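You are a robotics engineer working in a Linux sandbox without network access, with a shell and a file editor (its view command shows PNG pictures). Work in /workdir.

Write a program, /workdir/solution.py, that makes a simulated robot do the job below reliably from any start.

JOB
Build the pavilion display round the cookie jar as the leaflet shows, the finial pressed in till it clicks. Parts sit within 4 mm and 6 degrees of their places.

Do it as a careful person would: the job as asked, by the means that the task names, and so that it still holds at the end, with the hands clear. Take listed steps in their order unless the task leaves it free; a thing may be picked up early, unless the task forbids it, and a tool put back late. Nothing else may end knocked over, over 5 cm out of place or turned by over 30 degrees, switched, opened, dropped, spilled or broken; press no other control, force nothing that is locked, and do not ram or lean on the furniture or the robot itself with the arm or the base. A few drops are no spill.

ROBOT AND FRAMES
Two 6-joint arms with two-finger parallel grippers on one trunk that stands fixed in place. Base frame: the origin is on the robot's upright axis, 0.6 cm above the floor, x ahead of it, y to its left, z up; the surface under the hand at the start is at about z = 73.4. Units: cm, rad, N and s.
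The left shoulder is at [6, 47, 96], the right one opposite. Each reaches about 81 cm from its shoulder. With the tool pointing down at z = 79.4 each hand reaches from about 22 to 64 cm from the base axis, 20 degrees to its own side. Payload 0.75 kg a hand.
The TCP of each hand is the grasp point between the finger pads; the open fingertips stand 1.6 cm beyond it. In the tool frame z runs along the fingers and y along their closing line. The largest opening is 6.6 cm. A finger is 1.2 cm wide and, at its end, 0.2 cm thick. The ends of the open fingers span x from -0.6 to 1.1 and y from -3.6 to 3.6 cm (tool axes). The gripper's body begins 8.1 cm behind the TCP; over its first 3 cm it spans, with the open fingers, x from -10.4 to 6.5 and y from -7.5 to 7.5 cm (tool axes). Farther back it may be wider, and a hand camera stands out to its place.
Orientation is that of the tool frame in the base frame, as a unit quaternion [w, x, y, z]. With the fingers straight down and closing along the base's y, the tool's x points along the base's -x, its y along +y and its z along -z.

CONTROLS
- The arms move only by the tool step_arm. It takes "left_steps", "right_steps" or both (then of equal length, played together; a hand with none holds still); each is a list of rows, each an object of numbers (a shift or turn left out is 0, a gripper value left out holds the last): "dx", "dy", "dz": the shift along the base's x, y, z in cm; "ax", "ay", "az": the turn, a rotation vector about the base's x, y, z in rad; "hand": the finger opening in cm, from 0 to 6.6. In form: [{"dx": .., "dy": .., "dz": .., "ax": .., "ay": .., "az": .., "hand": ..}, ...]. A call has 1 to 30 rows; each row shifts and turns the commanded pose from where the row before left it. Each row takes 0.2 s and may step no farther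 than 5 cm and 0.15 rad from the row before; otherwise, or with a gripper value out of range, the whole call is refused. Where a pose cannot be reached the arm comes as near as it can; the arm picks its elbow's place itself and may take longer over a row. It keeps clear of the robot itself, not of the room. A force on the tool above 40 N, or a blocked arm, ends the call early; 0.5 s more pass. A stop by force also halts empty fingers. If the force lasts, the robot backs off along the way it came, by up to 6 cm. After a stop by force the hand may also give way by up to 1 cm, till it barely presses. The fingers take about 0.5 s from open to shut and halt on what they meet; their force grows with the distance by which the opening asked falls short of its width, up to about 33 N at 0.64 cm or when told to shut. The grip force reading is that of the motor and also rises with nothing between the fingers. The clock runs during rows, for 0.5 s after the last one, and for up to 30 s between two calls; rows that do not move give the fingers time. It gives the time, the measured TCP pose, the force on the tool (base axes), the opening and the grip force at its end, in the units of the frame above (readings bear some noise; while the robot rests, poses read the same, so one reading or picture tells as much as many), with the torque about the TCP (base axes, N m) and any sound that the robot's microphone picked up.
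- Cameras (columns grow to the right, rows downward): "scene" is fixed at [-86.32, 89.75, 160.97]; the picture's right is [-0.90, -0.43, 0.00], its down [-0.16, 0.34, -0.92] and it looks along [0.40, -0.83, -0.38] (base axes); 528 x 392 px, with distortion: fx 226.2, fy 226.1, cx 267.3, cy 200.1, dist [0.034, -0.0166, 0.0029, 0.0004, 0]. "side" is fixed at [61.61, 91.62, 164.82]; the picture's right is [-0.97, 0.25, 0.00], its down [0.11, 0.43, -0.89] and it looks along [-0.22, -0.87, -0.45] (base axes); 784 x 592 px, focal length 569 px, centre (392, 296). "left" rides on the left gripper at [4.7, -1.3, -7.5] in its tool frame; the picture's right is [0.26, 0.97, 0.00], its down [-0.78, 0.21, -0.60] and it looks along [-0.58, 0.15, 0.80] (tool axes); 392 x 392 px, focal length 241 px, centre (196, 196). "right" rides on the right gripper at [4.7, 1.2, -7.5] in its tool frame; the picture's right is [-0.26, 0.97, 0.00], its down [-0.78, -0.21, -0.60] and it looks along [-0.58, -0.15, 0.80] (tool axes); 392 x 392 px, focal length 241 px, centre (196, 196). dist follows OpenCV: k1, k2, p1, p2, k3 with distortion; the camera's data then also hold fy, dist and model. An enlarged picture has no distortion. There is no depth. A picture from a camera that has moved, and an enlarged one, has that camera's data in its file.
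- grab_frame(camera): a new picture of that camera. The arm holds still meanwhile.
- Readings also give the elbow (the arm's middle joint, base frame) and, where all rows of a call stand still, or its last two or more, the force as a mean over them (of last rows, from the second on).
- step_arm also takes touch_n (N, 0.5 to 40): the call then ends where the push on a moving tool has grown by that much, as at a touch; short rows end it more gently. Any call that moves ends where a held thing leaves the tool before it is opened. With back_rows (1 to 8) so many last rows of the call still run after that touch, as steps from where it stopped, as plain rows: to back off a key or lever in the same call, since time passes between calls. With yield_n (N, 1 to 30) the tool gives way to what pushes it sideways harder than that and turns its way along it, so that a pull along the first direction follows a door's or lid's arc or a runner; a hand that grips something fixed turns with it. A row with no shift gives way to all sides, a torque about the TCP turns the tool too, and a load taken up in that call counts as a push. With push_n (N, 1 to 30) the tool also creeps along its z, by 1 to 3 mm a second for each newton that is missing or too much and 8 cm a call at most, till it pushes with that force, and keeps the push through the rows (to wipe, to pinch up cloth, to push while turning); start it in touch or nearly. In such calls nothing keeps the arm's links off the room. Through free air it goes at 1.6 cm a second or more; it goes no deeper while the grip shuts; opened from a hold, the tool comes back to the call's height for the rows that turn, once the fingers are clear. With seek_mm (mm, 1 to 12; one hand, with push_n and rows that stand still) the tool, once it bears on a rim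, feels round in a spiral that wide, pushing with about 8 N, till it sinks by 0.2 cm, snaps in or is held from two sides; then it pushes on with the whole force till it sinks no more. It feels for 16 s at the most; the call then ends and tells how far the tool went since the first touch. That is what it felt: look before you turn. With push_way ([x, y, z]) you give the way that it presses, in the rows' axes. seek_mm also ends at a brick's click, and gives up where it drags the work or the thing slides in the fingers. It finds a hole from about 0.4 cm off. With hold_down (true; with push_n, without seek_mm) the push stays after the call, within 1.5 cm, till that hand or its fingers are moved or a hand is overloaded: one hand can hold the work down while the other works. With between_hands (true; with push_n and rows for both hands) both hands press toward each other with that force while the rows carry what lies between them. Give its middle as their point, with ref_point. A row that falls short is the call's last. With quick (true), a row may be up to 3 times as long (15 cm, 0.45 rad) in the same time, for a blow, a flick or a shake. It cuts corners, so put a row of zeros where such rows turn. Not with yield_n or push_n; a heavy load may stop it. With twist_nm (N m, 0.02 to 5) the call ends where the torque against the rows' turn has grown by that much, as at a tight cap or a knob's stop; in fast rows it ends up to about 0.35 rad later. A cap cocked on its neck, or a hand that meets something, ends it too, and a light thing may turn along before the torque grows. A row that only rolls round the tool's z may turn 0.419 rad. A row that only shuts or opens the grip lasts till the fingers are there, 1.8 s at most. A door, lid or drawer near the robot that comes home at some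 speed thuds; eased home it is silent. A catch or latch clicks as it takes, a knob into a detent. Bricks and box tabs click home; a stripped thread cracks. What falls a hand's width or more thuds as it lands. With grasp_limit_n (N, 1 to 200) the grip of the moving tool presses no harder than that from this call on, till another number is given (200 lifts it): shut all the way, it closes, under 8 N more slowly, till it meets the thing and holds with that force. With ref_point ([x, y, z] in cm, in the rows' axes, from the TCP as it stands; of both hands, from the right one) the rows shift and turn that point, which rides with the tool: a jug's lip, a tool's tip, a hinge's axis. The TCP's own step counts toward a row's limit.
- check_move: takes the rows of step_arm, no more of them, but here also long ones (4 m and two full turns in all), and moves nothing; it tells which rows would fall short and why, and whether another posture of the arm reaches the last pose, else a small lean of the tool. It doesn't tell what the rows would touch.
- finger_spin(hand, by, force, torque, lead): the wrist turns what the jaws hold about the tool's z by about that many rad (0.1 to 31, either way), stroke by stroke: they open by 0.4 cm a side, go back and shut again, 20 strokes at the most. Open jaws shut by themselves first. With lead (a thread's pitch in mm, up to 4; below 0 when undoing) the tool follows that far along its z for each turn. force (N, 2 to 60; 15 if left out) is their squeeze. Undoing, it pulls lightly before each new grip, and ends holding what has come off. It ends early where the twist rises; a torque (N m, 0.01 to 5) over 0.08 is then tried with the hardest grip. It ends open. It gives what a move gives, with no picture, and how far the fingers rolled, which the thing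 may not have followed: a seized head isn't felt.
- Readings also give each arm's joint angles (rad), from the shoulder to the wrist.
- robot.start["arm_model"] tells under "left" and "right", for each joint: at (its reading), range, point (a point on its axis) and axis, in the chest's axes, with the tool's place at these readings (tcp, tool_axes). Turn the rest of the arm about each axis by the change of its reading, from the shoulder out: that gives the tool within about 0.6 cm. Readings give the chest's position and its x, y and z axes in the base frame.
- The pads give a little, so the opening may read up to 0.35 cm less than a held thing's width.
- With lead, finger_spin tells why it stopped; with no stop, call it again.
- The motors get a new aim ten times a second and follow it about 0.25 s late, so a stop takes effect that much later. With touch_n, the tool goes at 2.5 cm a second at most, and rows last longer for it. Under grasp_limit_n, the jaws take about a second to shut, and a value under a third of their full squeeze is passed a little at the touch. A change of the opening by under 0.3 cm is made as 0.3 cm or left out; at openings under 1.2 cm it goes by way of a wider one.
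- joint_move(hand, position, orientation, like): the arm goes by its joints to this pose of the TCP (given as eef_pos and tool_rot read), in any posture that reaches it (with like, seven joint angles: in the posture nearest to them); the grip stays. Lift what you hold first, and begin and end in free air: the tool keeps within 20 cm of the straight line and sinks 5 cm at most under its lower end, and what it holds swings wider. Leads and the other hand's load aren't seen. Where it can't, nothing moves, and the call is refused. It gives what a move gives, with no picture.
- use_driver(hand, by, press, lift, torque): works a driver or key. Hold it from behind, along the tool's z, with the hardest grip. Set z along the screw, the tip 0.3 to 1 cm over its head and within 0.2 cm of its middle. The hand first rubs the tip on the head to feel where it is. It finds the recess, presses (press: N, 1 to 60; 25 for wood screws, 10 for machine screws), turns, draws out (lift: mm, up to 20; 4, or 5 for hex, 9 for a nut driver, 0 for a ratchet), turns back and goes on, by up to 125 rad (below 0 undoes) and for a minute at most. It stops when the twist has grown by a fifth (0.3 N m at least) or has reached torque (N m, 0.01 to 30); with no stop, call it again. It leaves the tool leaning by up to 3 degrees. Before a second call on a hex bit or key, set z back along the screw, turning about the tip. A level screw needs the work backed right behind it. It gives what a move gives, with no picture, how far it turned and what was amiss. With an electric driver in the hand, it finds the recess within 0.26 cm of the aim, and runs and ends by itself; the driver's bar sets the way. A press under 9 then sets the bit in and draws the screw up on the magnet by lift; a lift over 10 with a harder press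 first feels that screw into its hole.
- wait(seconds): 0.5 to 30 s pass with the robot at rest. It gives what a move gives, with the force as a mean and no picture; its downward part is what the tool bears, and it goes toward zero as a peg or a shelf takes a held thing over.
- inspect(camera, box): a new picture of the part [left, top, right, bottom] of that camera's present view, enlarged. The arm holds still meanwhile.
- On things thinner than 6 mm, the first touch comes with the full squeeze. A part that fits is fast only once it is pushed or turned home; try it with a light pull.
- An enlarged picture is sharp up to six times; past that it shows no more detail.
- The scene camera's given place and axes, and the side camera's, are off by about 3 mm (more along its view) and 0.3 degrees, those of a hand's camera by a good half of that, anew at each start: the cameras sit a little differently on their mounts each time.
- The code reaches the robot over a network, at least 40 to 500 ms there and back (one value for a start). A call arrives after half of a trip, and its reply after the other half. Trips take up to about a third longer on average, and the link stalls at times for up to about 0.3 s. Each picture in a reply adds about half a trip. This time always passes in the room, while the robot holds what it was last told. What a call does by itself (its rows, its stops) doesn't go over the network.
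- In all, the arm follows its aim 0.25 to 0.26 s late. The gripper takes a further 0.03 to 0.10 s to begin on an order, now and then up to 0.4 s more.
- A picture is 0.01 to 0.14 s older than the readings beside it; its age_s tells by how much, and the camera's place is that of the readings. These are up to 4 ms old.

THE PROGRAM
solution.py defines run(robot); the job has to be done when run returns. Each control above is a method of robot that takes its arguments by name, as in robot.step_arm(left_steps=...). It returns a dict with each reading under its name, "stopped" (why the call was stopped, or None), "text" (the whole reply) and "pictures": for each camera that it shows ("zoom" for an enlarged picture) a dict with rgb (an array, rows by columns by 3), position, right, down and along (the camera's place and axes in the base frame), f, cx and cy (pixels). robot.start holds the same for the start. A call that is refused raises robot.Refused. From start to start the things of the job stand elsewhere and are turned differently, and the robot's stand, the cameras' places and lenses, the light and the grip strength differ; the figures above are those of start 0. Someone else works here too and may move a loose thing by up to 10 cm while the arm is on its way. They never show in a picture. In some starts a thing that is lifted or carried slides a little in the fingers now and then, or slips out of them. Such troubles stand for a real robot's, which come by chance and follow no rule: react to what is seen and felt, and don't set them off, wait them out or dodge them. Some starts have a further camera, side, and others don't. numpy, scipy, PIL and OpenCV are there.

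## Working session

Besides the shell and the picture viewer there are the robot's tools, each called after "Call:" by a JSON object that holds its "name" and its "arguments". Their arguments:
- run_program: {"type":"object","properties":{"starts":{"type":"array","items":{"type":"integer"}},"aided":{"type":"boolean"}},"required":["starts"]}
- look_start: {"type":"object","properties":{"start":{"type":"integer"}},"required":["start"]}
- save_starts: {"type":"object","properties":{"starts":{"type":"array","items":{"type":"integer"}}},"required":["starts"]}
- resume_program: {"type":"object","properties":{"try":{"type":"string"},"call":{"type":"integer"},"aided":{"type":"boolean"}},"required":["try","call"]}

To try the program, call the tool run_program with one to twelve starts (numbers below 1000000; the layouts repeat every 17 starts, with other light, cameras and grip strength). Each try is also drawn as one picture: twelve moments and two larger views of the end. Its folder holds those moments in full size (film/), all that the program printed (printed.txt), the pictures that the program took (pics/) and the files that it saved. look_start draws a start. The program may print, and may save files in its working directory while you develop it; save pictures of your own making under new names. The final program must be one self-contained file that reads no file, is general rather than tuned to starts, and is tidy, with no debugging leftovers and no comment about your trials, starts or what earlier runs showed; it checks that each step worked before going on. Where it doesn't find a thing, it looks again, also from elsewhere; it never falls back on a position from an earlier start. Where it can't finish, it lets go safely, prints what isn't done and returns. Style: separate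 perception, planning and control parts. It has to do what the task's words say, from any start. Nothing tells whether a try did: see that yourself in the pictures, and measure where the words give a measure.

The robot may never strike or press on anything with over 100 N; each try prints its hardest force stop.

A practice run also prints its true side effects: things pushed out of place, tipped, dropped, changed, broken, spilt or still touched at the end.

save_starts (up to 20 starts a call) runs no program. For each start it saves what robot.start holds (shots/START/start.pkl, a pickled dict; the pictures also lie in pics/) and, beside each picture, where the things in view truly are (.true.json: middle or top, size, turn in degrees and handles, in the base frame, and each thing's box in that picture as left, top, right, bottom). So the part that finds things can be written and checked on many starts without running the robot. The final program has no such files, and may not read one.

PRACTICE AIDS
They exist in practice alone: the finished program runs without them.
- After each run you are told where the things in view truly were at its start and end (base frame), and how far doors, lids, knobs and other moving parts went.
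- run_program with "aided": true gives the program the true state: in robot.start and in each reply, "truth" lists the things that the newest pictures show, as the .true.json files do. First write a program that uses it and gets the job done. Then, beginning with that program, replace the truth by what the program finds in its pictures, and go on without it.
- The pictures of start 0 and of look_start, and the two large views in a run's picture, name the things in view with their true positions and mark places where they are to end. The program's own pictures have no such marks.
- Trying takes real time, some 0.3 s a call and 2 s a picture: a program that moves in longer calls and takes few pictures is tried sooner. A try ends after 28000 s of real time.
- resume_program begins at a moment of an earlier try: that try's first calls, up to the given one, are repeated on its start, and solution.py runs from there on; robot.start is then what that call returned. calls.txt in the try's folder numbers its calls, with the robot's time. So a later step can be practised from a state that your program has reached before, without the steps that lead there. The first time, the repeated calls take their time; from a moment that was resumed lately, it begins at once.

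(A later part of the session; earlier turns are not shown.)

```bash
cd /workdir; cat src/60_control.py src/50_space.py; cat dev/log.py dev/s1.py dev/s2.py dev/rs.py dev/rp.py dev/build.py
```

```text
# =============================================================================
# Control: moving one arm
# =============================================================================


class Setback(Exception):
    """A step did not work, and may be tried anew."""


class Arm:
    """Drives one arm, against the friction in its joints, to where the world believes it should be."""

    # How far a joint's command must lead its reading, at least, to move it up or down its range.
    # To raise the arm, the shoulder needs more lead for each centimetre of reach: its droop.
    LEAD_UP = np.radians([0.1, -0.4, 0.15, 0.12, 0.12, 0.12])
    LEAD_DOWN = np.radians([-0.1, 0.15, -0.5, -0.12, -0.12, -0.12])
    DROOPS = np.radians([0.03, 0.07])
    GREATEST_LEAD = np.radians([0.8, 4.5, 2.2, 1.3, 1.3, 1.3])
    AT_REST, HARDEST_PRESS = 0.0012, 35
    ROW_SHIFT, ROW_TURN = 4.0, 0.13

    def __init__(self, robot, world, hand):
        self.robot, self.world, self.hand = robot, world, hand
        self.signs = np.array([-1, 1, 1, -1, 1, -1]) if hand.name == "left" else np.ones(6)
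        self.clicked, self.adrift, self.droop = False, True, self.DROOPS.mean()
        self._read(robot.start)
        self.command = hand.readings

    @property
    def _reach(self):
        return norm((withdrawn(self.hand.world, HAND_LENGTH / 2)[:3, 3] - self.hand.shoulder)[:2])

    @property
    def _lead_down(self):
        return self.LEAD_DOWN - (0, self.droop * self._reach, 0, 0, 0, 0)

    def _read(self, reply):
        name = self.hand.name
        self.world.move(self.hand, np.delete(reply[name + "_joint angles"], 2) * self.signs)
        self.hand.opening = reply[name + "_width"]
        self.force = np.array(reply[name + "_contact_force"])
        self.clicked |= any(sound in reply["text"] for sound in ("click", "snap"))

    def _call(self, control, **arguments):
        try:
            reply = control(**arguments)
        except self.robot.Refused as refusal:
            raise Setback(f"the {self.hand.name} arm refused a move") from refusal
        self._read(reply)
        return reply

    def anchor(self):
        """Sets the command anew, so that it is known exactly. Only for use in free air."""
        q = self.hand.readings + (self.LEAD_UP + self._lead_down) / 2
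        T = forward(self.hand.shoulder, q)
        self._call(self.robot.joint_move, hand=self.hand.name, position=T[:3, 3].tolist(),
                   orientation=np.roll(Rotation.from_matrix(T[:3, :3]).as_quat(), 1).tolist(),
                   like=np.insert(q * self.signs, 2, 0).tolist())
        self.command, self.adrift = q, False

    def _send(self, commands, opening=None, **options):
        """Plays one row for each of the joint commands."""
        poses = [forward(self.hand.shoulder, q) for q in [self.command, *commands]]
        rows = [dict(zip(("dx", "dy", "dz", "ax", "ay", "az"), twist_to(A, B).tolist()))
                for A, B in zip(poses, poses[1:])]
        if opening is not None:
            rows[0]["hand"] = float(np.clip(opening, 0, WIDEST))
        reply = self._call(self.robot.step_arm, **{self.hand.name + "_steps": rows}, **options)
        if reply["stopped"] or "out of reach" in reply["text"]:
            self.command, self.adrift = self.hand.readings, True
            raise Setback(f"the {self.hand.name} arm stopped short")
        self.command = commands[-1]

    def grip(self, opening):
        if abs(opening - self.hand.opening) > 0.3:
            self._send([self.command] * 2, opening)

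    def release(self, opening):
        self.relax()
        self.grip(opening)

    def relax(self):
        """Stops pressing on whatever the tool bears on."""
        readings = self.hand.readings
        self._ramp(readings + np.clip(self.command - readings, self._lead_down, self.LEAD_UP))

    def _ramp(self, *commands):
        """Plays rows that lead through each of these joint commands."""
        self._send(np.vstack([np.linspace(a, b, 2 + int(np.abs(b - a).max() / 0.03))[1:]
                              for a, b in zip((self.command, *commands), commands)]))

    def follow(self, path, pace=1.0, **options):
        """Moves along a dense path of joints, easing in and out."""
        path = np.array(path) - self.hand.offsets
        if not np.isfinite(path).all():
            raise Setback(f"the {self.hand.name} arm cannot reach")
        path += np.linspace(1, 0, len(path))[:, None] * (self.command - path[0])
        poses = [forward(self.hand.shoulder, q) for q in path]
        steps = np.array([twist_to(A, B) for A, B in zip(poses, poses[1:])])
        rows = np.r_[0, np.cumsum(np.max([norm(steps[:, :3]) / self.ROW_SHIFT, norm(steps[:, 3:]) / self.ROW_TURN,
                                          np.abs(np.diff(path, axis=0)).max(1) / self.ROW_TURN], axis=0))] / pace
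        for share in np.array_split(np.linspace(0, rows[-1], 1000), int(rows[-1] / 25) + 1):
            speed = np.convolve(np.ones(int(np.ptp(share)) + 1), np.ones(3))
            marks = share[0] + np.ptp(share) * np.cumsum(np.r_[speed, 0]) / speed.sum()
            self._send(np.transpose([np.interp(marks, rows, joint) for joint in path.T]), **options)
        self.adrift |= (np.abs(self.command - self.hand.readings) > self.GREATEST_LEAD).any()

    def _error(self, target):
        error = self.hand.posture(target) - self.hand.joints
        if not np.abs(error).max() < 0.6:
            raise Setback(f"the {self.hand.name} arm cannot reach")
        return error

    def step_to(self, target):
        """One short move toward a pose of the tool."""
        hand, error = self.hand, self._error(target)
        lead, lift = self.command - hand.readings, hand.readings[1]
        lead = np.where(error > self.AT_REST, np.maximum(lead, self.LEAD_UP), lead)
        lead = np.where(error < -self.AT_REST, np.minimum(lead, self._lead_down), lead)
        self._ramp(hand.readings + lead, hand.readings + lead + error)
        if hand.readings[1] < lift - 3 * self.AT_REST:
            droop = np.clip((hand.readings[1] - self.command[1]) / self._reach, *self.DROOPS)
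            self.droop += 0.25 * (droop - self.droop)

    def settle(self, target, points, play):
        """Steps till points that ride on the tool are, sideways, within the play of their places at target."""
        for _ in range(8):
            off = apply(self.hand.tool.world, points) - apply(target, points)
            if norm(off[:, :2]).max() < play and np.abs(off[:, 2]).max() < 0.3:
                return True
            self.step_to(target)
        return False

    def glide(self, target, step, push=7.0):
        """Moves straight to a pose in short steps, unless something pushes back harder than push.

        It gives the distance that is left.
        """
        start = self.hand.tool.world
        left = length = norm((target - start)[:3, 3])
        way = unit((target - start)[:3, 3])
        friction = 5 + 8 * norm(way[:2])
        for _ in range(int(length / step + push / 3) + 8):
            if left < 0.1 + 0.1 * step:
                break
            self.step_to(twisted(target, twist_to(target, start) * beyond(left, step) / length))
            before, left = left, (target - self.hand.tool.world)[:3, 3] @ way
            if -self.force @ way > friction + push and before - left < 0.6 * min(before, step):
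                self.relax()
                break
        return left

    def press(self, depth):
        """Presses straight down, ever harder but no deeper than this, till something clicks; tells whether it did."""
        start = self.hand.tool.world
        for _ in range(40):
            sunk = (start - self.hand.tool.world)[2, 3]
            if self.clicked or sunk > depth or norm(self.force) > self.HARDEST_PRESS:
                break
            self._ramp(self.command + self._error(shifted(start, -(sunk + 0.25) * UP)))
        self.relax()
        return self.clicked


# =============================================================================
# Planning: postures, clearances, routes and viewpoints
# =============================================================================

PARKED = np.array([0, -0.65, 2.0, 0, 1.6, 0])
LOWEST_JOINTS = np.array([-1.9, -1.2, 0.58, -2.6, 0.3, -2.85])
HIGHEST_JOINTS = np.array([1.9, 1.195, 2.8, 2.6, 2.1, 2.85])
JOINT_RESERVE = np.array([0.5, 0.025, 0.2, 0.4, 0.08, 0.17])
TRAVEL_GAP, ARM_GAP, TALLEST = 2.5, 3.5, 32
SIDESTEPS = np.vstack([np.zeros(3), *(rot_z(around(8)) @ step for step in ((1.5, 0, 3), (4, 0, 2)))])


def in_range(hand, q, reserve=0):
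    """Whether postures keep within the joints' working range, widened by a share of their reserve."""
    readings, spare = q - hand.offsets, reserve * JOINT_RESERVE
    return ((readings > LOWEST_JOINTS - spare) & (readings < HIGHEST_JOINTS + spare)).all(-1)


def strain(hand, q):
    """How awkward postures are: infinite out of reach, near a limit or near a straight wrist."""
    _, lift, elbow, forearm, pitch, roll = np.moveaxis(q, -1, 0)
    cost = ((beyond(1.15, elbow) / 0.35) ** 2 + (beyond(elbow, 2.4) / 0.3) ** 2 + (beyond(lift, 1.05) / 0.1) ** 2
            + (beyond(0.7, pitch) / 0.3) ** 2 + (beyond(pitch, 1.85) / 0.2) ** 2
            + 0.15 * forearm ** 2 + 0.1 * roll ** 2)
    return np.where(in_range(hand, q), cost, np.inf)


def cheapest(costs, surcharge, most):
    """The index of the least cost once a slow surcharge is added, or None; it tries at most so many."""
    best, least = None, np.inf
    for k in np.argsort(costs)[:most]:
        if costs[k] >= least:
            break
        total = costs[k] + surcharge(k)
        if total < least:
            best, least = k, total
    return best


class Room:
    """The table and the bodies, each (shape, pose), that an arm has to keep clear of."""

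    def __init__(self, level, things, arm=()):
        self.level = level
        self.clouds = [(apply(T, shape.skin), extra) for bodies, extra in ((things, 0), (arm, ARM_GAP))
                       for shape, T in bodies]
        self.lows = np.array([points.min(0) - extra for points, extra in self.clouds]).reshape(-1, 3)
        self.highs = np.array([points.max(0) + extra for points, extra in self.clouds]).reshape(-1, 3)

    def gap(self, bodies, most=TRAVEL_GAP):
        """The least distance of these bodies from the room, capped at most."""
        lowest = min(apply(T, shape.corners)[:, 2].min() for shape, T in bodies)
        return self.gap_to_things(bodies, min(most, lowest - self.level))

    def gap_to_things(self, bodies, most):
        for shape, T in bodies:
            corners = apply(T, shape.corners)
            near = ((self.lows < corners.max(0) + most) & (self.highs > corners.min(0) - most)).all(1)
            for points, extra in itertools.compress(self.clouds, near):
                most = shape.gap((points - T[:3, 3]) @ T[:3, :3], most + extra) - extra
        return most


def straight(hand, q, shift):
    """Joints that carry the tool along a line from the posture q, drawn in or tilted where they must be."""
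    T = shifted(forward(hand.shoulder, q), np.linspace(0 * shift, shift, int(norm(shift) / 1.5) + 2))
    wrist = withdrawn(T, HAND_LENGTH)[:, :3, 3] - hand.shoulder
    path = backward(hand.shoulder, shifted(T, -unit(wrist) * beyond(norm(wrist), max(58.5, norm(wrist[0])))[:, None]))
    path[:, 4] = np.minimum(path[:, 4], max(q[4], HIGHEST_JOINTS[4] + hand.offsets[4]))
    return path


def route(world, hand, goal):
    """A clear path of joints up, across and down to the goal, as low as may be; None if there is none."""
    load = world.held_by(hand)
    room = Room(world.level, world.things([load]), world.other(hand).bodies())

    def bodies(q):
        arm = arm_bodies(hand.shoulder, q, hand.opening)
        return arm + ([(load.kind, arm[0][1] @ load.local)] if load else [])

    def clear(path, needed):
        return in_range(hand, path, 1).all() and all(room.gap(bodies(q)) >= needed for q in some(path, len(path)))

    def rise(path, height):
        lowest = min(apply(T, shape.corners)[:, 2].min() for shape, T in bodies(path[-1]))
        return np.vstack([path, straight(hand, path[-1], beyond(world.level + height, lowest) * UP)[1:]])

    def way_out(q):
        """A short step aside, or none, from where the arm can rise straight up."""
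        steps = [straight(hand, q, shift) for shift in SIDESTEPS]
        margins = np.minimum((1.0, 0.6, least), room.gap(bodies(q)) - 0.2)
        return next((step for margin in margins for step in steps if clear(rise(step, 20)[1:], margin)), steps[0])

    least = min(room.gap(bodies(q), 0.45) for q in (hand.joints, goal)) - 0.2
    out, back = way_out(hand.joints), way_out(goal)
    unseen = [apply(part.kind.rests[0], world.shape_of(part).corners)[:, 2].max() for part in world.riders(None)]
    for by in ([], [PARKED]):
        for height in np.arange(max([5 if load else 12] + [top + TRAVEL_GAP for top in unseen]), 46, 4):
            up, down = rise(out, height), rise(back, height)[::-1]
            stops = [up[-1], *by, down[0]]
            across = np.vstack([np.linspace(a, b, int(np.abs(b - a) @ (30, 30, 22, 10, 12, 6)) + 2)
                                for a, b in zip(stops, stops[1:])])
            if clear(across[2:-2], 0.9 * TRAVEL_GAP) and clear(np.vstack([up, down]), least):
                return np.vstack([up, across, down])
    return None


def viewpoint(world, hand, points, distance, elevation, floor, busy, subjects=(), dislike=np.zeros_like):
    """A posture from which a hand's camera has a clear view of points on the subjects, or None.

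    It stays above the floor and clear of the busy arm's bodies. dislike gives a cost for each heading of the view.
    """
    tries = grid(around(24), elevation + np.array([-0.15, 0, 0.2, 0.45]),
                 distance * np.array([0.8, 1, 1.25, 1.6, 2.0]), around(8))
    eyes = pose(points.mean(0), rot_z(tries[:, 0]) @ rot_y(np.pi / 2 + tries[:, 1]) @ rot_z(tries[:, 3]))
    eyes = withdrawn(eyes, tries[:, 2])
    tools = eyes @ inverse(hand.camera.local @ pose(R=rot_x(0.33)))
    q = backward(hand.shoulder, tools)
    costs = (0.4 * strain(hand, q) + 3 * np.abs(tries[:, 1] - elevation) + 2.5 * np.abs(np.log(tries[:, 2] / distance))
             + 0.15 * np.nan_to_num(norm(q - hand.joints)) + dislike(tries[:, 0]))
    lowest = (tools[:, 2, :3] @ np.vstack([GRIPPER.corners, loft((1.6, 1, 3.6))]).T).min(1) + tools[:, 2, 3]
    costs[lowest < world.level + floor] = np.inf
    room, blockers = Room(world.level, world.things(), busy), world.things(subjects) + list(busy)

    def surcharge(k):
        if room.gap(arm_bodies(hand.shoulder, q[k], WIDEST), 3) < 3:
            return np.inf
        return 5 * hidden_by(blockers, points, eyes[k, :3, 3], 0).mean()

    best = cheapest(costs, surcharge, 300)
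    return None if best is None else q[best]


import pickle,time,traceback,os,zlib,base64
np.set_printoptions(precision=2,suppress=True,linewidth=200)
class D:
    n=0;t=0;cap=5500;out=None;truth=[];fits=[];pics={};snaps={};stop=None;B=None;verbose=False;setbacks=0;maxset=8;t0=time.time();state=None;recs=[]
< truncated lines 303-425 >
...PwTyMgf53qm64wTz4Vut97UxK0LkZ+ikGvBdKCgOfCmGR+ofHftTyg55hlPJqhJuEDbUysixoAFPjogquszYwlOarbNB3CZ8dY0Wv2YTPexj+bZqtdR6fFHI4n/zkwh4W9IL0MmLokr7tV3np70wJ6bztrbyHgxj95iX2qOIwewtUnXn+DEj5rr+sfPWGM23tmyQXQ78ZJMe9bpow+kbG6eVU9Rxa1zI7OIJETD2ku3Qd56loOCZrNyjanBvXmx9WrMPTJTr/HEGR4zvZK+nRAhhu5b5w8ImLtgs6ZD04uQMxenq+rjSWRe8vDtyTD3REXO5Uqwbhq0wxaXnppfTOrw45mZ6NXo3jEqFj7eo64BY2a35fP5w/Cy/+9IZLgVgaX20VLZKE46HD/dPP5RBxdJRV9H1nODa0vCeh90UUz/g6EK1CTg9+vkm3UILXHINTggOuKFm8qBcLr0cvjif8vZP5jYUztVRXLojDSPSnNtNbNrQr1UluzjwDmyNef/x3fpk+BVz/ybT5kXK7OHHrJGTHOA6+t0s+XcALr/VrJX30kY1/q+i7Lcj//XcE5818dYSPyXx0BHfFPHKEH8E4cQTHjThvhK+I+G4EV4T4bIQ/gLpWZM+JelNkX4EyUGTvCPJNZH8AplTknkEuXck9wvkHEH2C2RdUDaSS1HgqIDHDC97+uVNoChhh54KfS5QeTbGt1tyUwzeF2yp/ChEMTBIf7yVfhhCe6S46tTvUXH2+rGQwSeUvo0Sui8tIihLbR579jM8AGObAKMdnp2g91GMNX1/Psimtz3Yo7oNJG89CDClOwR/uvxDJc8GwXDkLeMrQ0/AMUZo4NP+p3DnzOdOzpxM/KXcITE7IoF1iWIbvg13UjK36jcavQmGC7yae1t8/HBej3XmxHAESp77ozSvbAIGhba3jMJ1QYTxzg+tLkt0qlAeKgnpo1bkZ56btnTF+svqfJCRgEHsjHeOy66FhI9umvu5tEBSsexa3IgGMpqXSCl8WguFh+14zkvchFGJ68s2W3ogwX/DKh5FBdh8Of3G5Dt2PMEQJzXOOUCtcpQLOjoYCgaMLQ/nB/XxHi9jW+WH1bhwYRtr6qQ7WImI3MC8VbAqsyWqbXGaEvzY+IXNg2Vq5Pma5sUUHshpujT1plMP3TCkdmyfK1BETfVkrijClzUVSe+G2JFRNd3ai8IG18XWCJk/NwHNJxxHBbbbAmfmIS+38N144tHZJoY1bNDaxuh6fmgDzprG9XDfWqCkCNgE6NKb4Yt839cGgwdwptdnq/y0GeZJ9Bwcf8EK0xPMUwz3FcGbufX38pUPVI+b1TFGy3I4+Kje3m7UEu50xv6JX+mGns/KzQZihIA9+0FUT9YC9Zrjwfu1ouOUvQv35m1f6sBGWTZNC1N3KLFuu7Bm3AzONney6G8SRflFm5UGDRtAi9atyMW6BUZ9FxzfCanjrNu43VrB95Q5XbtqDSk7+GUsZvhtIwMGvmX98GOtDMhuU6zbtVESx64xth7X8ofJg7ajH8J8wGqrtVX3tOXffZGDSCPsRYPCNMWXxTvBb7WZuLavNFrPz/66yqgLRf7cZ1deNoNoz5Yzwes2guzcxQvjTVvgEduN4E9ma+BtJWdjqvF2NBLKYXRM6wXakP29L7xPQLl0sL8tMRSmykTNEoa2wuO7j26yrNkNBzcabV/M9IW1kkbQyxsEs3qO6TE3ErH3F6OrYU3cv5574rMm3lripyQeOuKbIl4Z4o8gnHjCgybcV8J3JBw3wmsiXBbCXyA9a9KnJL0p0o8gOWiSdyS5JpJfIHNKMo8g947kfoGcI8h+gawLbfdZ1rwVvQrzT/2bq744Qczi++5BiWGV26/f8E/ZbaCouYr+kv5lAb8qzth0j3dS93qxUEbVO6nJ/T+CaJ9MKWpC0dLyPCaQwa3Me7j8DrzdeDpOyz4MvySLtatdUUCm0DVwwlUdqS+iTA/3HYA22Vv+Pe+LsHXy1eu5JzXwfQ19fV1lGKycYK0b8lbBMeHVF/8YiiKfrsj3U3fkkFnyEqV3RBzuDPG/Ukr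1xlsx37Zxye3BceaFsW4mHUAXljcHHNZAfo7o5ccX/lDn1o3t+eqnh8tnS/UbecPRtW9g+vp5FkjxKmJ6pqECZbqa6nqhi5QZ0Xp6BdoOTGBrYfeTtYAn6u9Ny/40QFHVgL7RuCZ8avs6T7fMgE89Q0ZPd81Tv8W8ctl1XhdrtG5w9X/fja+cnAp42E3ATFg3t2RMBpTz7i31Xlqi9u7i3fV9wx+q48qjMb9Zlyg2KQzbYznlQPdiyXqHWHF8efar+QY7fXwvKVnI90Mc7Pe3bDYeZsGWdX2tNPbvlKtckTtPODmB/vlZqsFqR4hKr2C0chAGG8fAMP7vv6lm1tqNJU8/UX2lkuurby5Qi2uOFp5fNIY0236HqNeasN/RWNHJwRW7GavOVb1aCUP0Cp8iDPZgjaTEckgaF25eeABGd5RQ17G87tqYA2jrWMxJfpcBo7fWOo67RVDoERYd/yqGaf2WHZZ//z+Y4ShoVJZUgrPRE+4bdd0g+vmJ8XQXWxQfFpM3ubURF+1b1Fo5v1KbqKm3mBI3YiHDUJ9YvQmq9DOfL/9ggUGH9TvaKw5hkwtrllWyAE6ont0eSbcdOJMvsBke2AEL8eoihtJHcVf1fuEaHi1k6j4gshRoCl12z8xNPCRQe04oUYqLDT7fnXzb2aaBBVWGbadiDoBr6bEhlt+W0LC5rG2q0hk/PBHfki3AgE2XSz7SWf2mcLmzJFfybYOUP7UzrwTD0M3pgJ7bvlrw+7xlA7tkCDxiV+GpX/5KObPMqy/6kgGctDO16IMOYv++P1WdLzSBkTd0TNDBDJs/Vs42ZDvAp+2ffpYVav3ruSc+a+KtJX5K4qEjvinilSH+CMKJJzxown0lfEfCcSO8JsJlIfwF0rMmfUrSmyL9CJKDJnlHkmsi+QUypyTzCHLvSO4XyDmC7BfIuoDbilODdvZB7r6ddP/zkROS45zG5B7k5OcWnGOXI340Rzxtpe9hFyffHE9Gz1X6dEk5nizHc0xzxPXp9Rn1GZNzPLlSNOPKPv7+8+fPF9Ve+q7Riqu6yPPrW1+2+Dj+HCs78XXTBpSy52Kyq9OFhlt//ue5y1U/KOXQAvFbB290PvhJbRnZ+s/zoFvnvf/v59Gs9D9fr2jV/ItMG1M1uv/zY0b1P68d4BTk5h+SYxj69609N/9f78tb1f6UvYtKO1wwc9ii44vqw3t6Eg0lG1UlJif3Ma1RV7uXFF5v2PGF9uSqymOGv8+lneTWVn/vStupZ75iraFss1JtXE1vlSutrGJTj9dGRZqHxRvxhb/vu0fosXyQaxLtv3lfT/40+n05+nTJOWmMwW5Of987jdHT6797f47bJVfzZQtp9bUgb7T0RXVSxL6DbosFzapL9v5UiolaU7SVg/HSF1or0yf34b/P+QdZv+D10KHtedrN2b9Br1lbqi9hKEKXNjnoKJf+yFyV3sGwYenv+0dz+MxeU7ur+t+9v6f4P2/vucPQU+K/eOeijmymf75HITWLftuQpaqjtJpg/JIhza36WtzZqnLVK7uDHLR6LWmW8sNVv/8+x3ahsuHtdivVteG5q5aScmjBh8RrGjmMVK04lhvshK1oSrmMHYt/n9slqBlVwiSt9l+/M/0/7/x/vemfP//5LY1N2UmxKrdR4asYyEmS2dC0/J/PN02fW3CqzPVSIV+5Nr9Uo4V3vQr5Xn3BOv6/xwrv/uAfVUt/v1KF/n+fY/yfv/6Xbyrx/35DhqT/eb9N31ma5WdPa6tJvZGKMzEzaB5p3j/xc6WZ2j//3P/3z6F+Omjg9d9/u69Zq7huSQXTjOkHQrZJOdOmdu29NJNZSiv7fduWXSpY9bVp2fupv89tD3JmfvBAhhb+xnPsCl8JTZC7fmlit7Pq25A7q/Q3y6i6fzGi/fr7nOCtJYZ9BXv+f/w5kP9ug973gm21I5uwxFJAeohF5T9/n9qQzCq0SdTUuYk8d8+Wma5QV7DpP9+Jk1K3SbSWi+OHsmdr3WO1o0z//ryKCv75+C/f9L/51TZwoY+UMe5WPeV2VH+d7BfV8+8ZlIFVjcZ8kOK/ZY2G2pN3G7T+fp62vkpWbu/f534qC5tHeSurfvp/2rUTcB3LvAHg9i0qWxEVbZY4HFtEPW9UR5RBZVSk4zg4J87hLC1E2hRzJtGhRcs0TSljklZJnjNFe5KmaSRFqrGENrQo37udE1MZc33mur7ru36/y/We932e+37u+/nf9/9+7vetzZcumFZUN/LG8Nufu3NTJNhd7tErZ3buEnRZ/vgtsQl4d6udhxSWP+8/T8dfnzuntvj4jPrTTovUeL3Smh9uPSZy6+gjdwx+uP9+zp33xvzh5TVPbg7Dmx89f3O5tUG5wVNO+PSEsWHd+z7o9sDFC4LP/vnPW74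ttzZ8f1XQaVO0XPV2c66+79Uzg46LZmRUHPuXcFHlnJEtVmeHS2cc+WLtw4cHs5bUb7QleqNLVl92UMuTyx3AuTPv7IEbxj21Ofw+nrMfBoveG/fXQZO/7pq8UnKOrA0fTpa76qpH7st/8s3k+XKnrBnTtMU3J33x7IU3Tlh65O4NpfVKh+LAzZ0V15/0/I+7t4WX3NsnsrGwWTDzh2Gbhs/sF96w9ZLf7qzcuKTycZ1m33tHs/Cz+/tsi5W7otnrx+UEfYOP56d+NbhivcgRwzs+N6e4X3hk5XblTon0DV679e3nY8tstemDhre/qMqBXxbDQZ9+MLBf3bsXbxvS64j7plZaXDl+pcYlC1uumPzgi/O6lZZb371V81dXHpZMu3qRHmd1e7LuC1UWt7xu6g1z3ji2LB0nDY+pcuBCmtflxe/WbdganjF2QY92t6wIt8/ve9tzvYaGBRmb8l76sVHJtXNK8tvesiKo+fbB6f+Mljv/27nzL1seBCfu+uGJnUvrlkzt8MCyux4bGk6cULPL1Nsbh11OyJgcW+EefK7x27/LPpAhrRv2TFsT7cG0Krf+dUK0px8s2rb8oQcOSoawUcn0xPGgTrJcZE7PuSnnPf1sMqQli7fc2bro2+3P/nHhqPEf53z2bGkPLjnQIW14eeuGB/34YXhk13bLajy9Obz6ngX1bml6Vvht1/uO31y5cWTcyxvPrf705iDnhmnX1oqWu3x27v2rv+8XtH/q+9uy69WLfNEy/5301eeHs0fdN6Ow11Hh8Rc9elR0Nger757U/ewbqxzwh8bacE4ysX+zZMbDXevX6FY1MUsjyYQPKiTLtRq2s2fvB6p2q5mcpVcWNVy1cVX5bs3uP+bSZ8of/9+bpdvHTjjxwWgHJry/ZmndaEf/3PP4wswdGWGlLuuOevqLRpHrn197ZsNoR4/4c4t6D8fW1GcGNqhxfLXw7Hsat+u+rW7Jqt0NBn71m3PDQU+d/eqrV6aHf3191LLYHrRCs179Cyf+N0Jaula2+eLtTr+5vXlyDW0ceSgZ0orJcpuf+O2oC6rWWFwpOUubVm63pc/88t3GN6rfZvshh5c9ryMHOqSFQ24eH9sSrix67eHcV34bXlOjUY9vevUPr99aoXaVzX8It8+tNemOOb8Nrix30PSXouWm3frD65UumxAefPFd6YterVtyfKs7pv3psv7BkCVvrupbMCH4+3c7xr4cLXfZrp07ekdOPIAhTW4lgxWvf5+VU2lYt/qvnz5j+W21yraYY1556Pwm229ZXHrl1is3ra9z2K6u38TP1y25dWHGqBYH1e9W+7YVrZq9XrmsXNv2MSf+r7eYH972apubU86KvF/+xUvertKxpEKXrHtmFO3vNuHo2R0+ei96d1+tvLrb240uDxvdMvr3f/zi4rDeR0vrdXzjsuC81td/WXjs5UGnofPeXB4tt/zMOc/c80xu8N38TXcP7Fwvcm3nDruWz7w4mNP3zx+vejM3vOnlG2/6LFru77NOHnPvyQdyHEprXPT8OSe0GFLU7ctpt47f3apy2VY+smRCzTvLnVy2Chxx8qbXa1XYUjoOkevWPbpqav+a3a65tFnTL/pWWVz61aHzARqHDt/t6Hb6Iz0jQw45vv7cwR1LDj4l98c1BQP2cxyeW/jWWXl/qhYM6f9Yv9hqW6lyn8ufW3Re+MqqeR+8X61x5MO2X18f21OMy65zYp2c6sGKs95buS3/3OCbv34dee3DMWF+uZqPtS04N2gzs96sSYuiXxM3f/huLL8++Xbimt15KQdwHKbOumD5oc3v7FaaF9Oq//3xWU+0KVtikktG2Lbvs1VTZkzvdt6z9VMav11lcWlbHbK/uHpTp0+69n05Z+720w5fvPeDMOV/PQ6fntpyVOq9Z0U2/D4ydcIbh0XO+V3P6UfP3t98eOmbT//05dqLg/feP++JndG7m/mXsRNvOyI9eOvL3Aaff9uo5NgPr/rLztgecMCTObcuvzg49J2n5/6hTXrQfsE949aeOSm4e3rLqZc0Sw+eOfv9F9cckx5Ov3Doih3R61TNmD2p6agDOQ67Fv+u46OjZ5TN91t3nvfozk3HLq6S3OMlxycceXPa7i7H3NZt/thTzp5xeLnScXhu7tVPPP/s7lu6Nrx7eN+ln1Uv++r7f2Mcql8xoMYDNU8Lut+S0+93z7wX3pB22G/uqLslPGfMExsmPNInsvqMZw7eelObcPYph94bO/7P7hWrRssF/zjkiI/qLetU0nj6q3Nid3/qg2sLX53x1KlPP3flSXNf7h5+uv3zhQOO2/Bf+dlkzSujXj1txIqwcOHkJ5ou3xIuvS3cvmnKivDQVZfWHvtQj0iHoP68hu2nByMu2P3Yae+sCGZVXHTfkA+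2hpOm10k57qKqJe0b31Sn5ZatwYDmK8dtaLgi3Fyzxm9PvmZuOLjNgPnfVr9gP+dOn6JKOemjM4uLKo3KHF5QXFQtf2Ru4ahhmXnFvz5WiSs0SLQwKS3Z0sD4WBVVy8tMH5aVMyL/Fy5QJXGBtqP/+f3DX6z8JHyp90lTTrvkk+DY1d9OzF68I/jdqNiJ78JH80ZO33LVV8GVG09IrTZvQxi/cNXc4cPzMwv2dd0fR3RaesP51wUnbnqq9frjrwqPrNvo6rEXXREsPb/BupLMueG1M06/aXXfu8NxNavOeG3R+NLrjsnMiXa4OC1yRL/NNxy1sH9RpYLc3FHF0eGsPbm4qEpGND556bGPdSYX//txrfDH0w6PrQW9O4059qr3RgTvdD8sff01TYO5Pd7d/u6Nj4at31o6e817I8JJ1Z5qvD1absGMe2/qOntAcMfV4SPr/nRf8PD8OjUP/r5JOPzTmWv/fteAcPHUFrti3/veaz5g1wc1F+3/XDx0f3rbquDEKmmXrQh23n3jm1e+tSHckjtr5vV5H4VTCq+pU2VZnchh7Y9OG/zZ1uDp7Gn3j8x7NVh66OqnWt/1QvDEOw2yHlu0PezXJ3d5/R/bBS/0bLZlzGHrwyYd5levM39jcFTT3NqrjzqqZL97W3t/elvn0tw/LqmzJHymf/ecucu2hbu+HrBkcVAcLn+n1lMp30cip/TZfs8Tg7eFR97+7bvrJi4J+j5S+3eppy0Nl5x5xnEDO3YoebTPcRmFWUuDia/k7lpZvldQcMfGli1v2xZ+vPK+an9+/8L9zZns6tHlr6hyXtaIkQXF2QdFP+x3spTsmSzZdX6xaul0XnLvEW3WHLcpeCRt3bh6j7wUrH9g9tImj34dNIoerXLNk+GDsY95u4K3zxl66MAuH8enc3bDfV6yyqQfb5k9ZGx47LvnjfvT7Z2Cjk983ePa/G5h7ZvXpQ69Zmr40Ad3XvHFhqLg7G2VvmudMytxySbRS6ZFag1qvv35aYOym8YaaN673uTi7GMTb+vvz9C1fGNSRmwad7lh5PorP+4e3HPYXwoyag8Mrruufd/yG2YFj/ds9eLEqj3C4Sv/dmIsfc7NH1K9ea8RwStDtq5/5aGnwgH9v15xVY2B4azRdzf9vPeI8Jg/H94jlj51zn926YlN7tj/tKi7P70deMEN1z5/5opwY1G1bfP/sSFs2uuEchfmfxQ2vvmNQStn1o280GFxxQe/3Bo0bTay/cK2r4aT6t94UpfzXwi3N/qu7bVHfBWs2Vb5sU++PzNcMX1NhYV11ocpF2Sd8c6CjUGTu1IWvNDsP0iLaJgLM4sqpeeN/uk/2+Rnjcj5tWXw4KIKWZ2Lp9yUOFZxZJ0+ffr0ij3a4y+9y0WvG50Gu5PKJxss/fuvx0s/JxbKjFFZGZdmDiueUlQlfVheVvRxMbJCUZX8jPRR6XnFt8bbHpr6U9tF5a8q/nnrPcqXK54cLVBUeVhebu6Y4uy82CSKVh3+b7rdo9pj4dhF93/eN0jWH56bl5G5j8dUfGcyvElJfMfe/ujEl9LhFSLJm8kdPTo9Z9g+niZDNs1Yl1Pn0/C3K6vdd3XdT4LNAzO2Fv5xR9Dorp4P3XHI9+E/nhq+YUruV8Ef2vVpduOniadUbGZlD9tnCu79g+O//xtPwdzoJadkj4m+Zo+LvYyPvcQilz0x+tKj2mffjC434Js+idBkX7fPFak0LnfGfy1vmpyLR5TEG5q6z75v3VSrQWaTTcFvzr+ia4+PXwreyau3alHW18GbzU9oOGj1k+HE/p9edM64XcGLIwb+OOScxIoUnb6VR6Rn5cTn76/3qvjtfn3SumwJvvlg/Lbndm4N7vu4z1vPN0xmwq/Wqr/4rmtvO/fz4KwZx0X/fRH8odFXX7+V/WW8VmZRlaG5hTnDfilVavWuGM/07p2j93v+07ffedoP24Ih224/6dhJd4YLPh1816O9zitpdO0dh7da/Fnw40u3ZK5r8X6waW2VNx6/65yShs8+M3n+V9vCNT1//KjhofOCNQ9NrlEyq3PkiAoFD7xS4/1w0kE7Tl32wmfB8GcvOGh9ft2Sxlc/9e4xLdeGxYP69Nh19+agbXh0+NrF5UveaNy+z7mb1wRv78io8MxZnwUluesPK3no9JJls65p2bj9xmD+A8XbdixcHxx1+FdH/i2nV8mTQxcc0qbZu+GwwwtaHf/OlnDiqye2bDOrZ8nDka8bDHjs5bDvphUL6gzfFnbMOGvzZbXOKSl3TP0dSyfeGd5Qrun66P2FBdtrbX18UL+S1A1rzsxvMjvscdq1FZpEj//wj+1nnXphv5JLX3/6k0/mbAvn9RjZ5W8Lnw/WVlp80YsXnhw5f+dBGVOWbAvbrZrXKO2EkuD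Hmk88uLXeyWV786Kq+QW5Y8ZEV4bobrIg84qC4oFLKpQrV5A1OnNI/slN2qa0rRHbXA7JzBw+ZExu9MhF7TukdO7UqkmnlNSTWjVJbds2pXOHwYkysZ3XkLzcgmih1tGKbTu0itVvmxotltI28f6kZNGM3JyC9IyCIfF1IFE+Xjp6yejbzslS8WvmjS1MlmjbPn62bbvEn9RkqcuzhhWMPDnaoU6JzyPyssaUXris/9m5WTkFTdJzRozKjN1E25QuHTvGGuzYPtHL2EuXk5JvU1M6Jc526dg+2UjmqKG5l0crpp6U0jnafvt4f1NTO8f6Gt9L7BmhzimdYl1t1zmlYzxGJ6V0SS0t9gtBar1nlBIHS0v/QpzaJzsZfduutNiegSo92TZRsLTIHlFKHNg7TKnJoz+LU8fUeCTadkotC06H9smBiI1ENFad4oFMLbvFsli1S+kcrdW6Q/uU1M7Rku06pnQaXCNjZGZ+QZNopLIKsnJzkmFITVywVZMunWJdTpRJvyLeh4tKZ0/iflolbzH1Xw+UHh08OLrxT0zg4rTSx3JRzT2ncWw5S4ucllNv3Lq0R9IiDR5JvrmgY3SX1HxHZlGtvSZ0vHg4Zug5K794eFda0Lf0zeeJa6cFV82rlnrCxiszi+r8fHYnKq+KL9h3pgWfJpbwtHBj4khm0cF7z/VE+XsWxr/PpIXFsZ7VG58WXp94k1m0x6yPfe9JXK/okH+Z+3vceu2fZUC8jWDrtPi2MC1Yd9iNJ1ao2ausRlqwrcYpY+5/t8YeR75L9iPYOvHb1ces+KS0H/HBTsQz9a34V7C0yKnJe4wMfjz+/I7Gc68cSRTv0Tfawilj00q6TU/Wu/C7eKvRkOydK3vHP/xZ/EtPZRbV/YW0SdR+O7GV+OmOwldKB+CQf0mieIWfypUORemRzKKD9kipPYbg0H9NrOK04JlEI0V1fp5eiUFYWxrX+V2HXdh4XrU9Qr5jy/SReY82TQsvKb3h70pHbG2saGqzsq7sMQot4v09Oq3kjNvig5gWGZLoXzSse+deIjDJeZU2qbTdyMDS+9wjD2Nl4/0tjXlZN8vCslfUflZu79M/K5eZWVQ9ulEeMjp3WOao4tiDKfGjRuxdhfSC5IQtrjol/ZR20Qlbr+vOZnWz95qwD57d5rrxe07Y8b2O7VLyWbTWhFbjp9S6MLqVyYsGPrP0Tkqq5Z4+vcVNt6RFkm/iPQx/qLHilDtndk8Lvirq8NeH5g365X7Hjwb3ffhM59n9oxGr9t6ks4aPH5K5r+v2P++SucNeSIuUv+3F71fm//1XykZ7OSY2R0p7GWlQOirJAUorqRtPklMyf/n0Xj38d6dTlx0VmyzRjL0gsTxFOr0e80bi9Cm9EqtApNVRiTkV6XxstOUxf0qcPm1yMs0Pvz9+NHr6zfj8TJ6+IpE3kQaJDkcv81DsW2iLzNiXoiuyyubUz2dF+PmeYd7UdFb/57p1Sgs+umLUMSOrv/Pv5tTeg7Tv2uFHo5f9vfPkC6Ll6ryb32BX37RwQZOLSo7otH5/agfXz/9NrevPKZ8W/r7e+sVvXzg5OhF/HDT9rT7dovdYJX9U1rBE5kxJyCyqWJAxJvnwGRUPdDQ6sUfO9ujEqJv4BSuaCPF1b8+sC8ueNIMnhD2vfm1GWnDdQWs/WHnT8kQ3hjRtfXnqtGXR1nen9Nww56i0INmfxD0my5YdTQuT5TIzC0t/Col9+dkQ3VAnFqXkzQbz29yev3vekXsuShv/+GJW5Qlp4dnXHvZi/WPmRBNtet62Gp9EQ7Q2fXq9aat+yMzelLjO/+Esy/7qpy6WJUnJTymWeFhk/vLpX06xXznd4oZEipWcMTO+t4hmVeKRnjh9ajKzSiKle5BgzxTrkXySlnTLTzy+IsGGRA4lTg9MpFhJt2QrkY7xVBsbvcNdP93hPpbdeNQ+vObd1V/f+ENasPm9fg2XVx3yHyXYv6kdbF5W6ZrccllpwYdZp4/ofOTEtODxj49/5NPUb5O1J3WIZmCXaLnYruKS7mWP98Tp68/Mj15+e1o4fmzhzU1nnbvH1M2uXCF+h6XJlV018Tkalj6JWJZ0S4Q6LdIs9mfcuszs6hXKolKWVGFZUl17f+VzTzj8+UTTZUlVVi7Zh8TpZNlf6llhYVG1MVkZBYV50RSOJVaN6FjEnmTVyh69v/61+IbN/RYedcapkUHTnt/efFDdSL34T4gXJX76SCbrr9du2/LhuitOXxEmfo7fGgzs8sTLly2ZlvifcSsNy718X01v7Jmyu+kPG4IF6zbOfKzmK0H3UzesmvfdR4nKldNH5eaM2EftqUdnbL2w+0dB9CVab2mw9q7aDzz3142JX+rLD49ulHKaJDakFTKuiH4aOan005V7fKq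cPiK+cQ/ufqz1wQMqNSyqmDdi6M9bPeem2L/eFW+M/3RVuMdPV9mXRYP9C7+cdS+pVrUcAAAAAAAAAAAAAAAAAAAAAAAAAAAAAAAAAAAAAAAAAAAAAAAAAAAAAAAAAAAAAAAAAAAAAAAAAAAAAAAAAAAAAAAAAAAAAAAAAAAAAAAAAAAAAAAAAAAAAAAAAAAAAAAAAAAAAAAAAAAAAAAAAAAAAAAAAAAAAAAAAAAAAAAAAAAAAAAAAAAAAAAAAAAAAAAAAAAAAAAAAAAAAAAAAAAAAAAAAAAAAAAAAAAAAAAAAAAAAAAAAAAAAAAAAAAAAAAAAAAAAAAAAAAAAAAAAAAAAAAAAAAAAAAAAAAAAAAAAAAAAAAAAAAAAAAAAAAAAAAAAAAAAAAAAAAAAAAAAAAAAAAAAAAAAAAAAAAAAAAAAAAAAAAAAAAAAAAAAAAAAAAAAAAAAAAAAAAAAAAAAAAAAAAAAAAAAAAAAAAAAAAAAAAAAAAAAAAAAAAAAAAAAAAAAAAAAAAAAAAAAAAAAAAAAAAAAAAAAAAAAAAAAAAAAAAAAAAAAAAAAAAAAAAAAAAAAAAAAAAAAAAAAAAAAAAAAAAAAAAAAAAAAAAAAAAAAAAAAAAAAAAAAAAAAAAAAAAAAAAAAAAAAAAAAAAAAAD8fzJzZPnEm+KC4qGF2d2inyYUNy+qNiY3P6sgKzeneGSlkVV7l7uheGT1G4v7FzfvXb53xeiH2lN6NBg07fntzXdFIuPrPZK27uSuJe1j1g+KxK5UVDkva8TIgn3U3r763Wvyz1wRjF7242Pjv9waPNTxja593romjNeuNCz38n01vbFnyu6mP2wI7rwj5pXwpUULf1/l84+CRNPpo3JzRuyj9tSjM7Ze2P2joMHMv1UfeczScNxLLU6e8drGeNPZfSqUK5cWyWkSD0pRhYwritMiIyeVfrpyj0+V00dkDskvTgvufqz1wQMqNczuH636s1bPuSn2r3fFG4uzL4ien9K9pFpV0w4AAAAAAAAAAAAAAAAAAAAAAAAAAAAAAAAAAAAAAAAAAAAAAAAAAAAAAAAAAAAAAAAAAAAAAAAAAAAAAAAAAAAAAAAAAAAAAAAAAAAAAAAAAAAAAAAAAAAAAAAAAAAAAAAAAAAAAAAAAAAAAAAAAAAAAAAAAAAAAAAAAAAAAAAAAAAAAAAAAAAAAAAAAAAAAAAAAAAAAAAAAAAAAAAAAAAAAAAAAAAAAAAAAAAAAAAAAAAAAAAAAAAAAAAAAAAAAAAAAAAAAAAAAAAAAAAAAAAAAAAAAAAAAAAAAAAAAAAAAAAAAAAAAAAAAAAAAAAAAAAAAAAAAAAAAAAAAAAAAAAAAAAAAAAAAAAAAAAAAAAAAAAAAAAAAAAAAAAAAAAAAAAAAAAAAAAAAAAAAAAAAAAAAAAAAAAAAAAAAAAAAAAAAAAAAAAAAAAAAAAAAAAAAAAAAAAAAAAAAAAAAAAAAAAAAAAAAAAAAAAAAAAAAAAAAAAAAAAAAAAAAAAAAAAAAAAAAAAAAAAAAAAAAAAAAAAAAAAAAAAAAAAAAAAAAAAAAAAAAAAAAAAAAAAAAAAAAAAAAAAAAAAAAAAAAAAAgP9XZtZIvikuKB5aWFg4uTjlfwAaruj5')))
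D.maxset=3
KIT=KIT[:5]+(JAR,)+KIT[5:-2]+KIT[-1:]
from lib import *
import zlib,copy
KIT_NEW=KIT;KIT_OLD=KIT[:5]+(JAR,)+KIT[5:-2]+KIT[-1:]
class Run:
    def __init__(s,name):
        s.dir=f'/workdir/runs/{name}';d=pickle.loads(zlib.decompress(open(s.dir+'/snaps.pkz','rb').read()));s.start,s.snaps=d['start'],d['snaps']
        fs=sorted([f for f in glob.glob(s.dir+'/pics/*.png') if not os.path.basename(f).startswith('000')],key=lambda f:int(os.path.basename(f).split('_')[0]))
        ns=sorted(n for n,v in s.snaps.items() if 'hand' in v);s.files=dict(zip(ns,fs[len(fs)-len(ns):]))
    def world(s,n,resume=False):
        import lib
        lib.KIT=KIT_OLD if s.dir.split('/')[-1]<'019' else KIT_NEW
        w=new_world(s.start);lib.KIT=KIT_NEW;sn=s.snaps[n];sn=sn['resume'] if resume or 'cov' not in sn else sn;fr=list(w.rows);w.cov=sn['cov'].astype(float);w.cov+=1e-7*np.eye(len(w.cov))
        for f,d in zip(fr,sn['frames']): f.__dict__.update({k:(fr[v[1]] if isinstance(v,tuple) and len(v)==2 and isinstance(v[0],str) else v) for k,v in d.items()})
        return w
    def pic(s,n,w=None):
        w=w or s.world(n);sn=s.snaps[n];i=int(sn['hand']=='right')
        return w,Picture(dict(sn['cam'],rgb=cv2.imread(s.files[n])[...,::-1]),w.hands[i],sn['gains'][i])
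import glob,sys
s=''.join(open(f).read() for f in sorted(glob.glob('/workdir/src/*.py'))).rstrip()+'\n'
for f in sys.argv[1:]: s+='\n\n'+open(f'/workdir/dev/{f}.py').read()
open('/workdir/solution.py','w').write(s)
compile(s,'s','exec');print(len(s.splitlines()),'lines')
```

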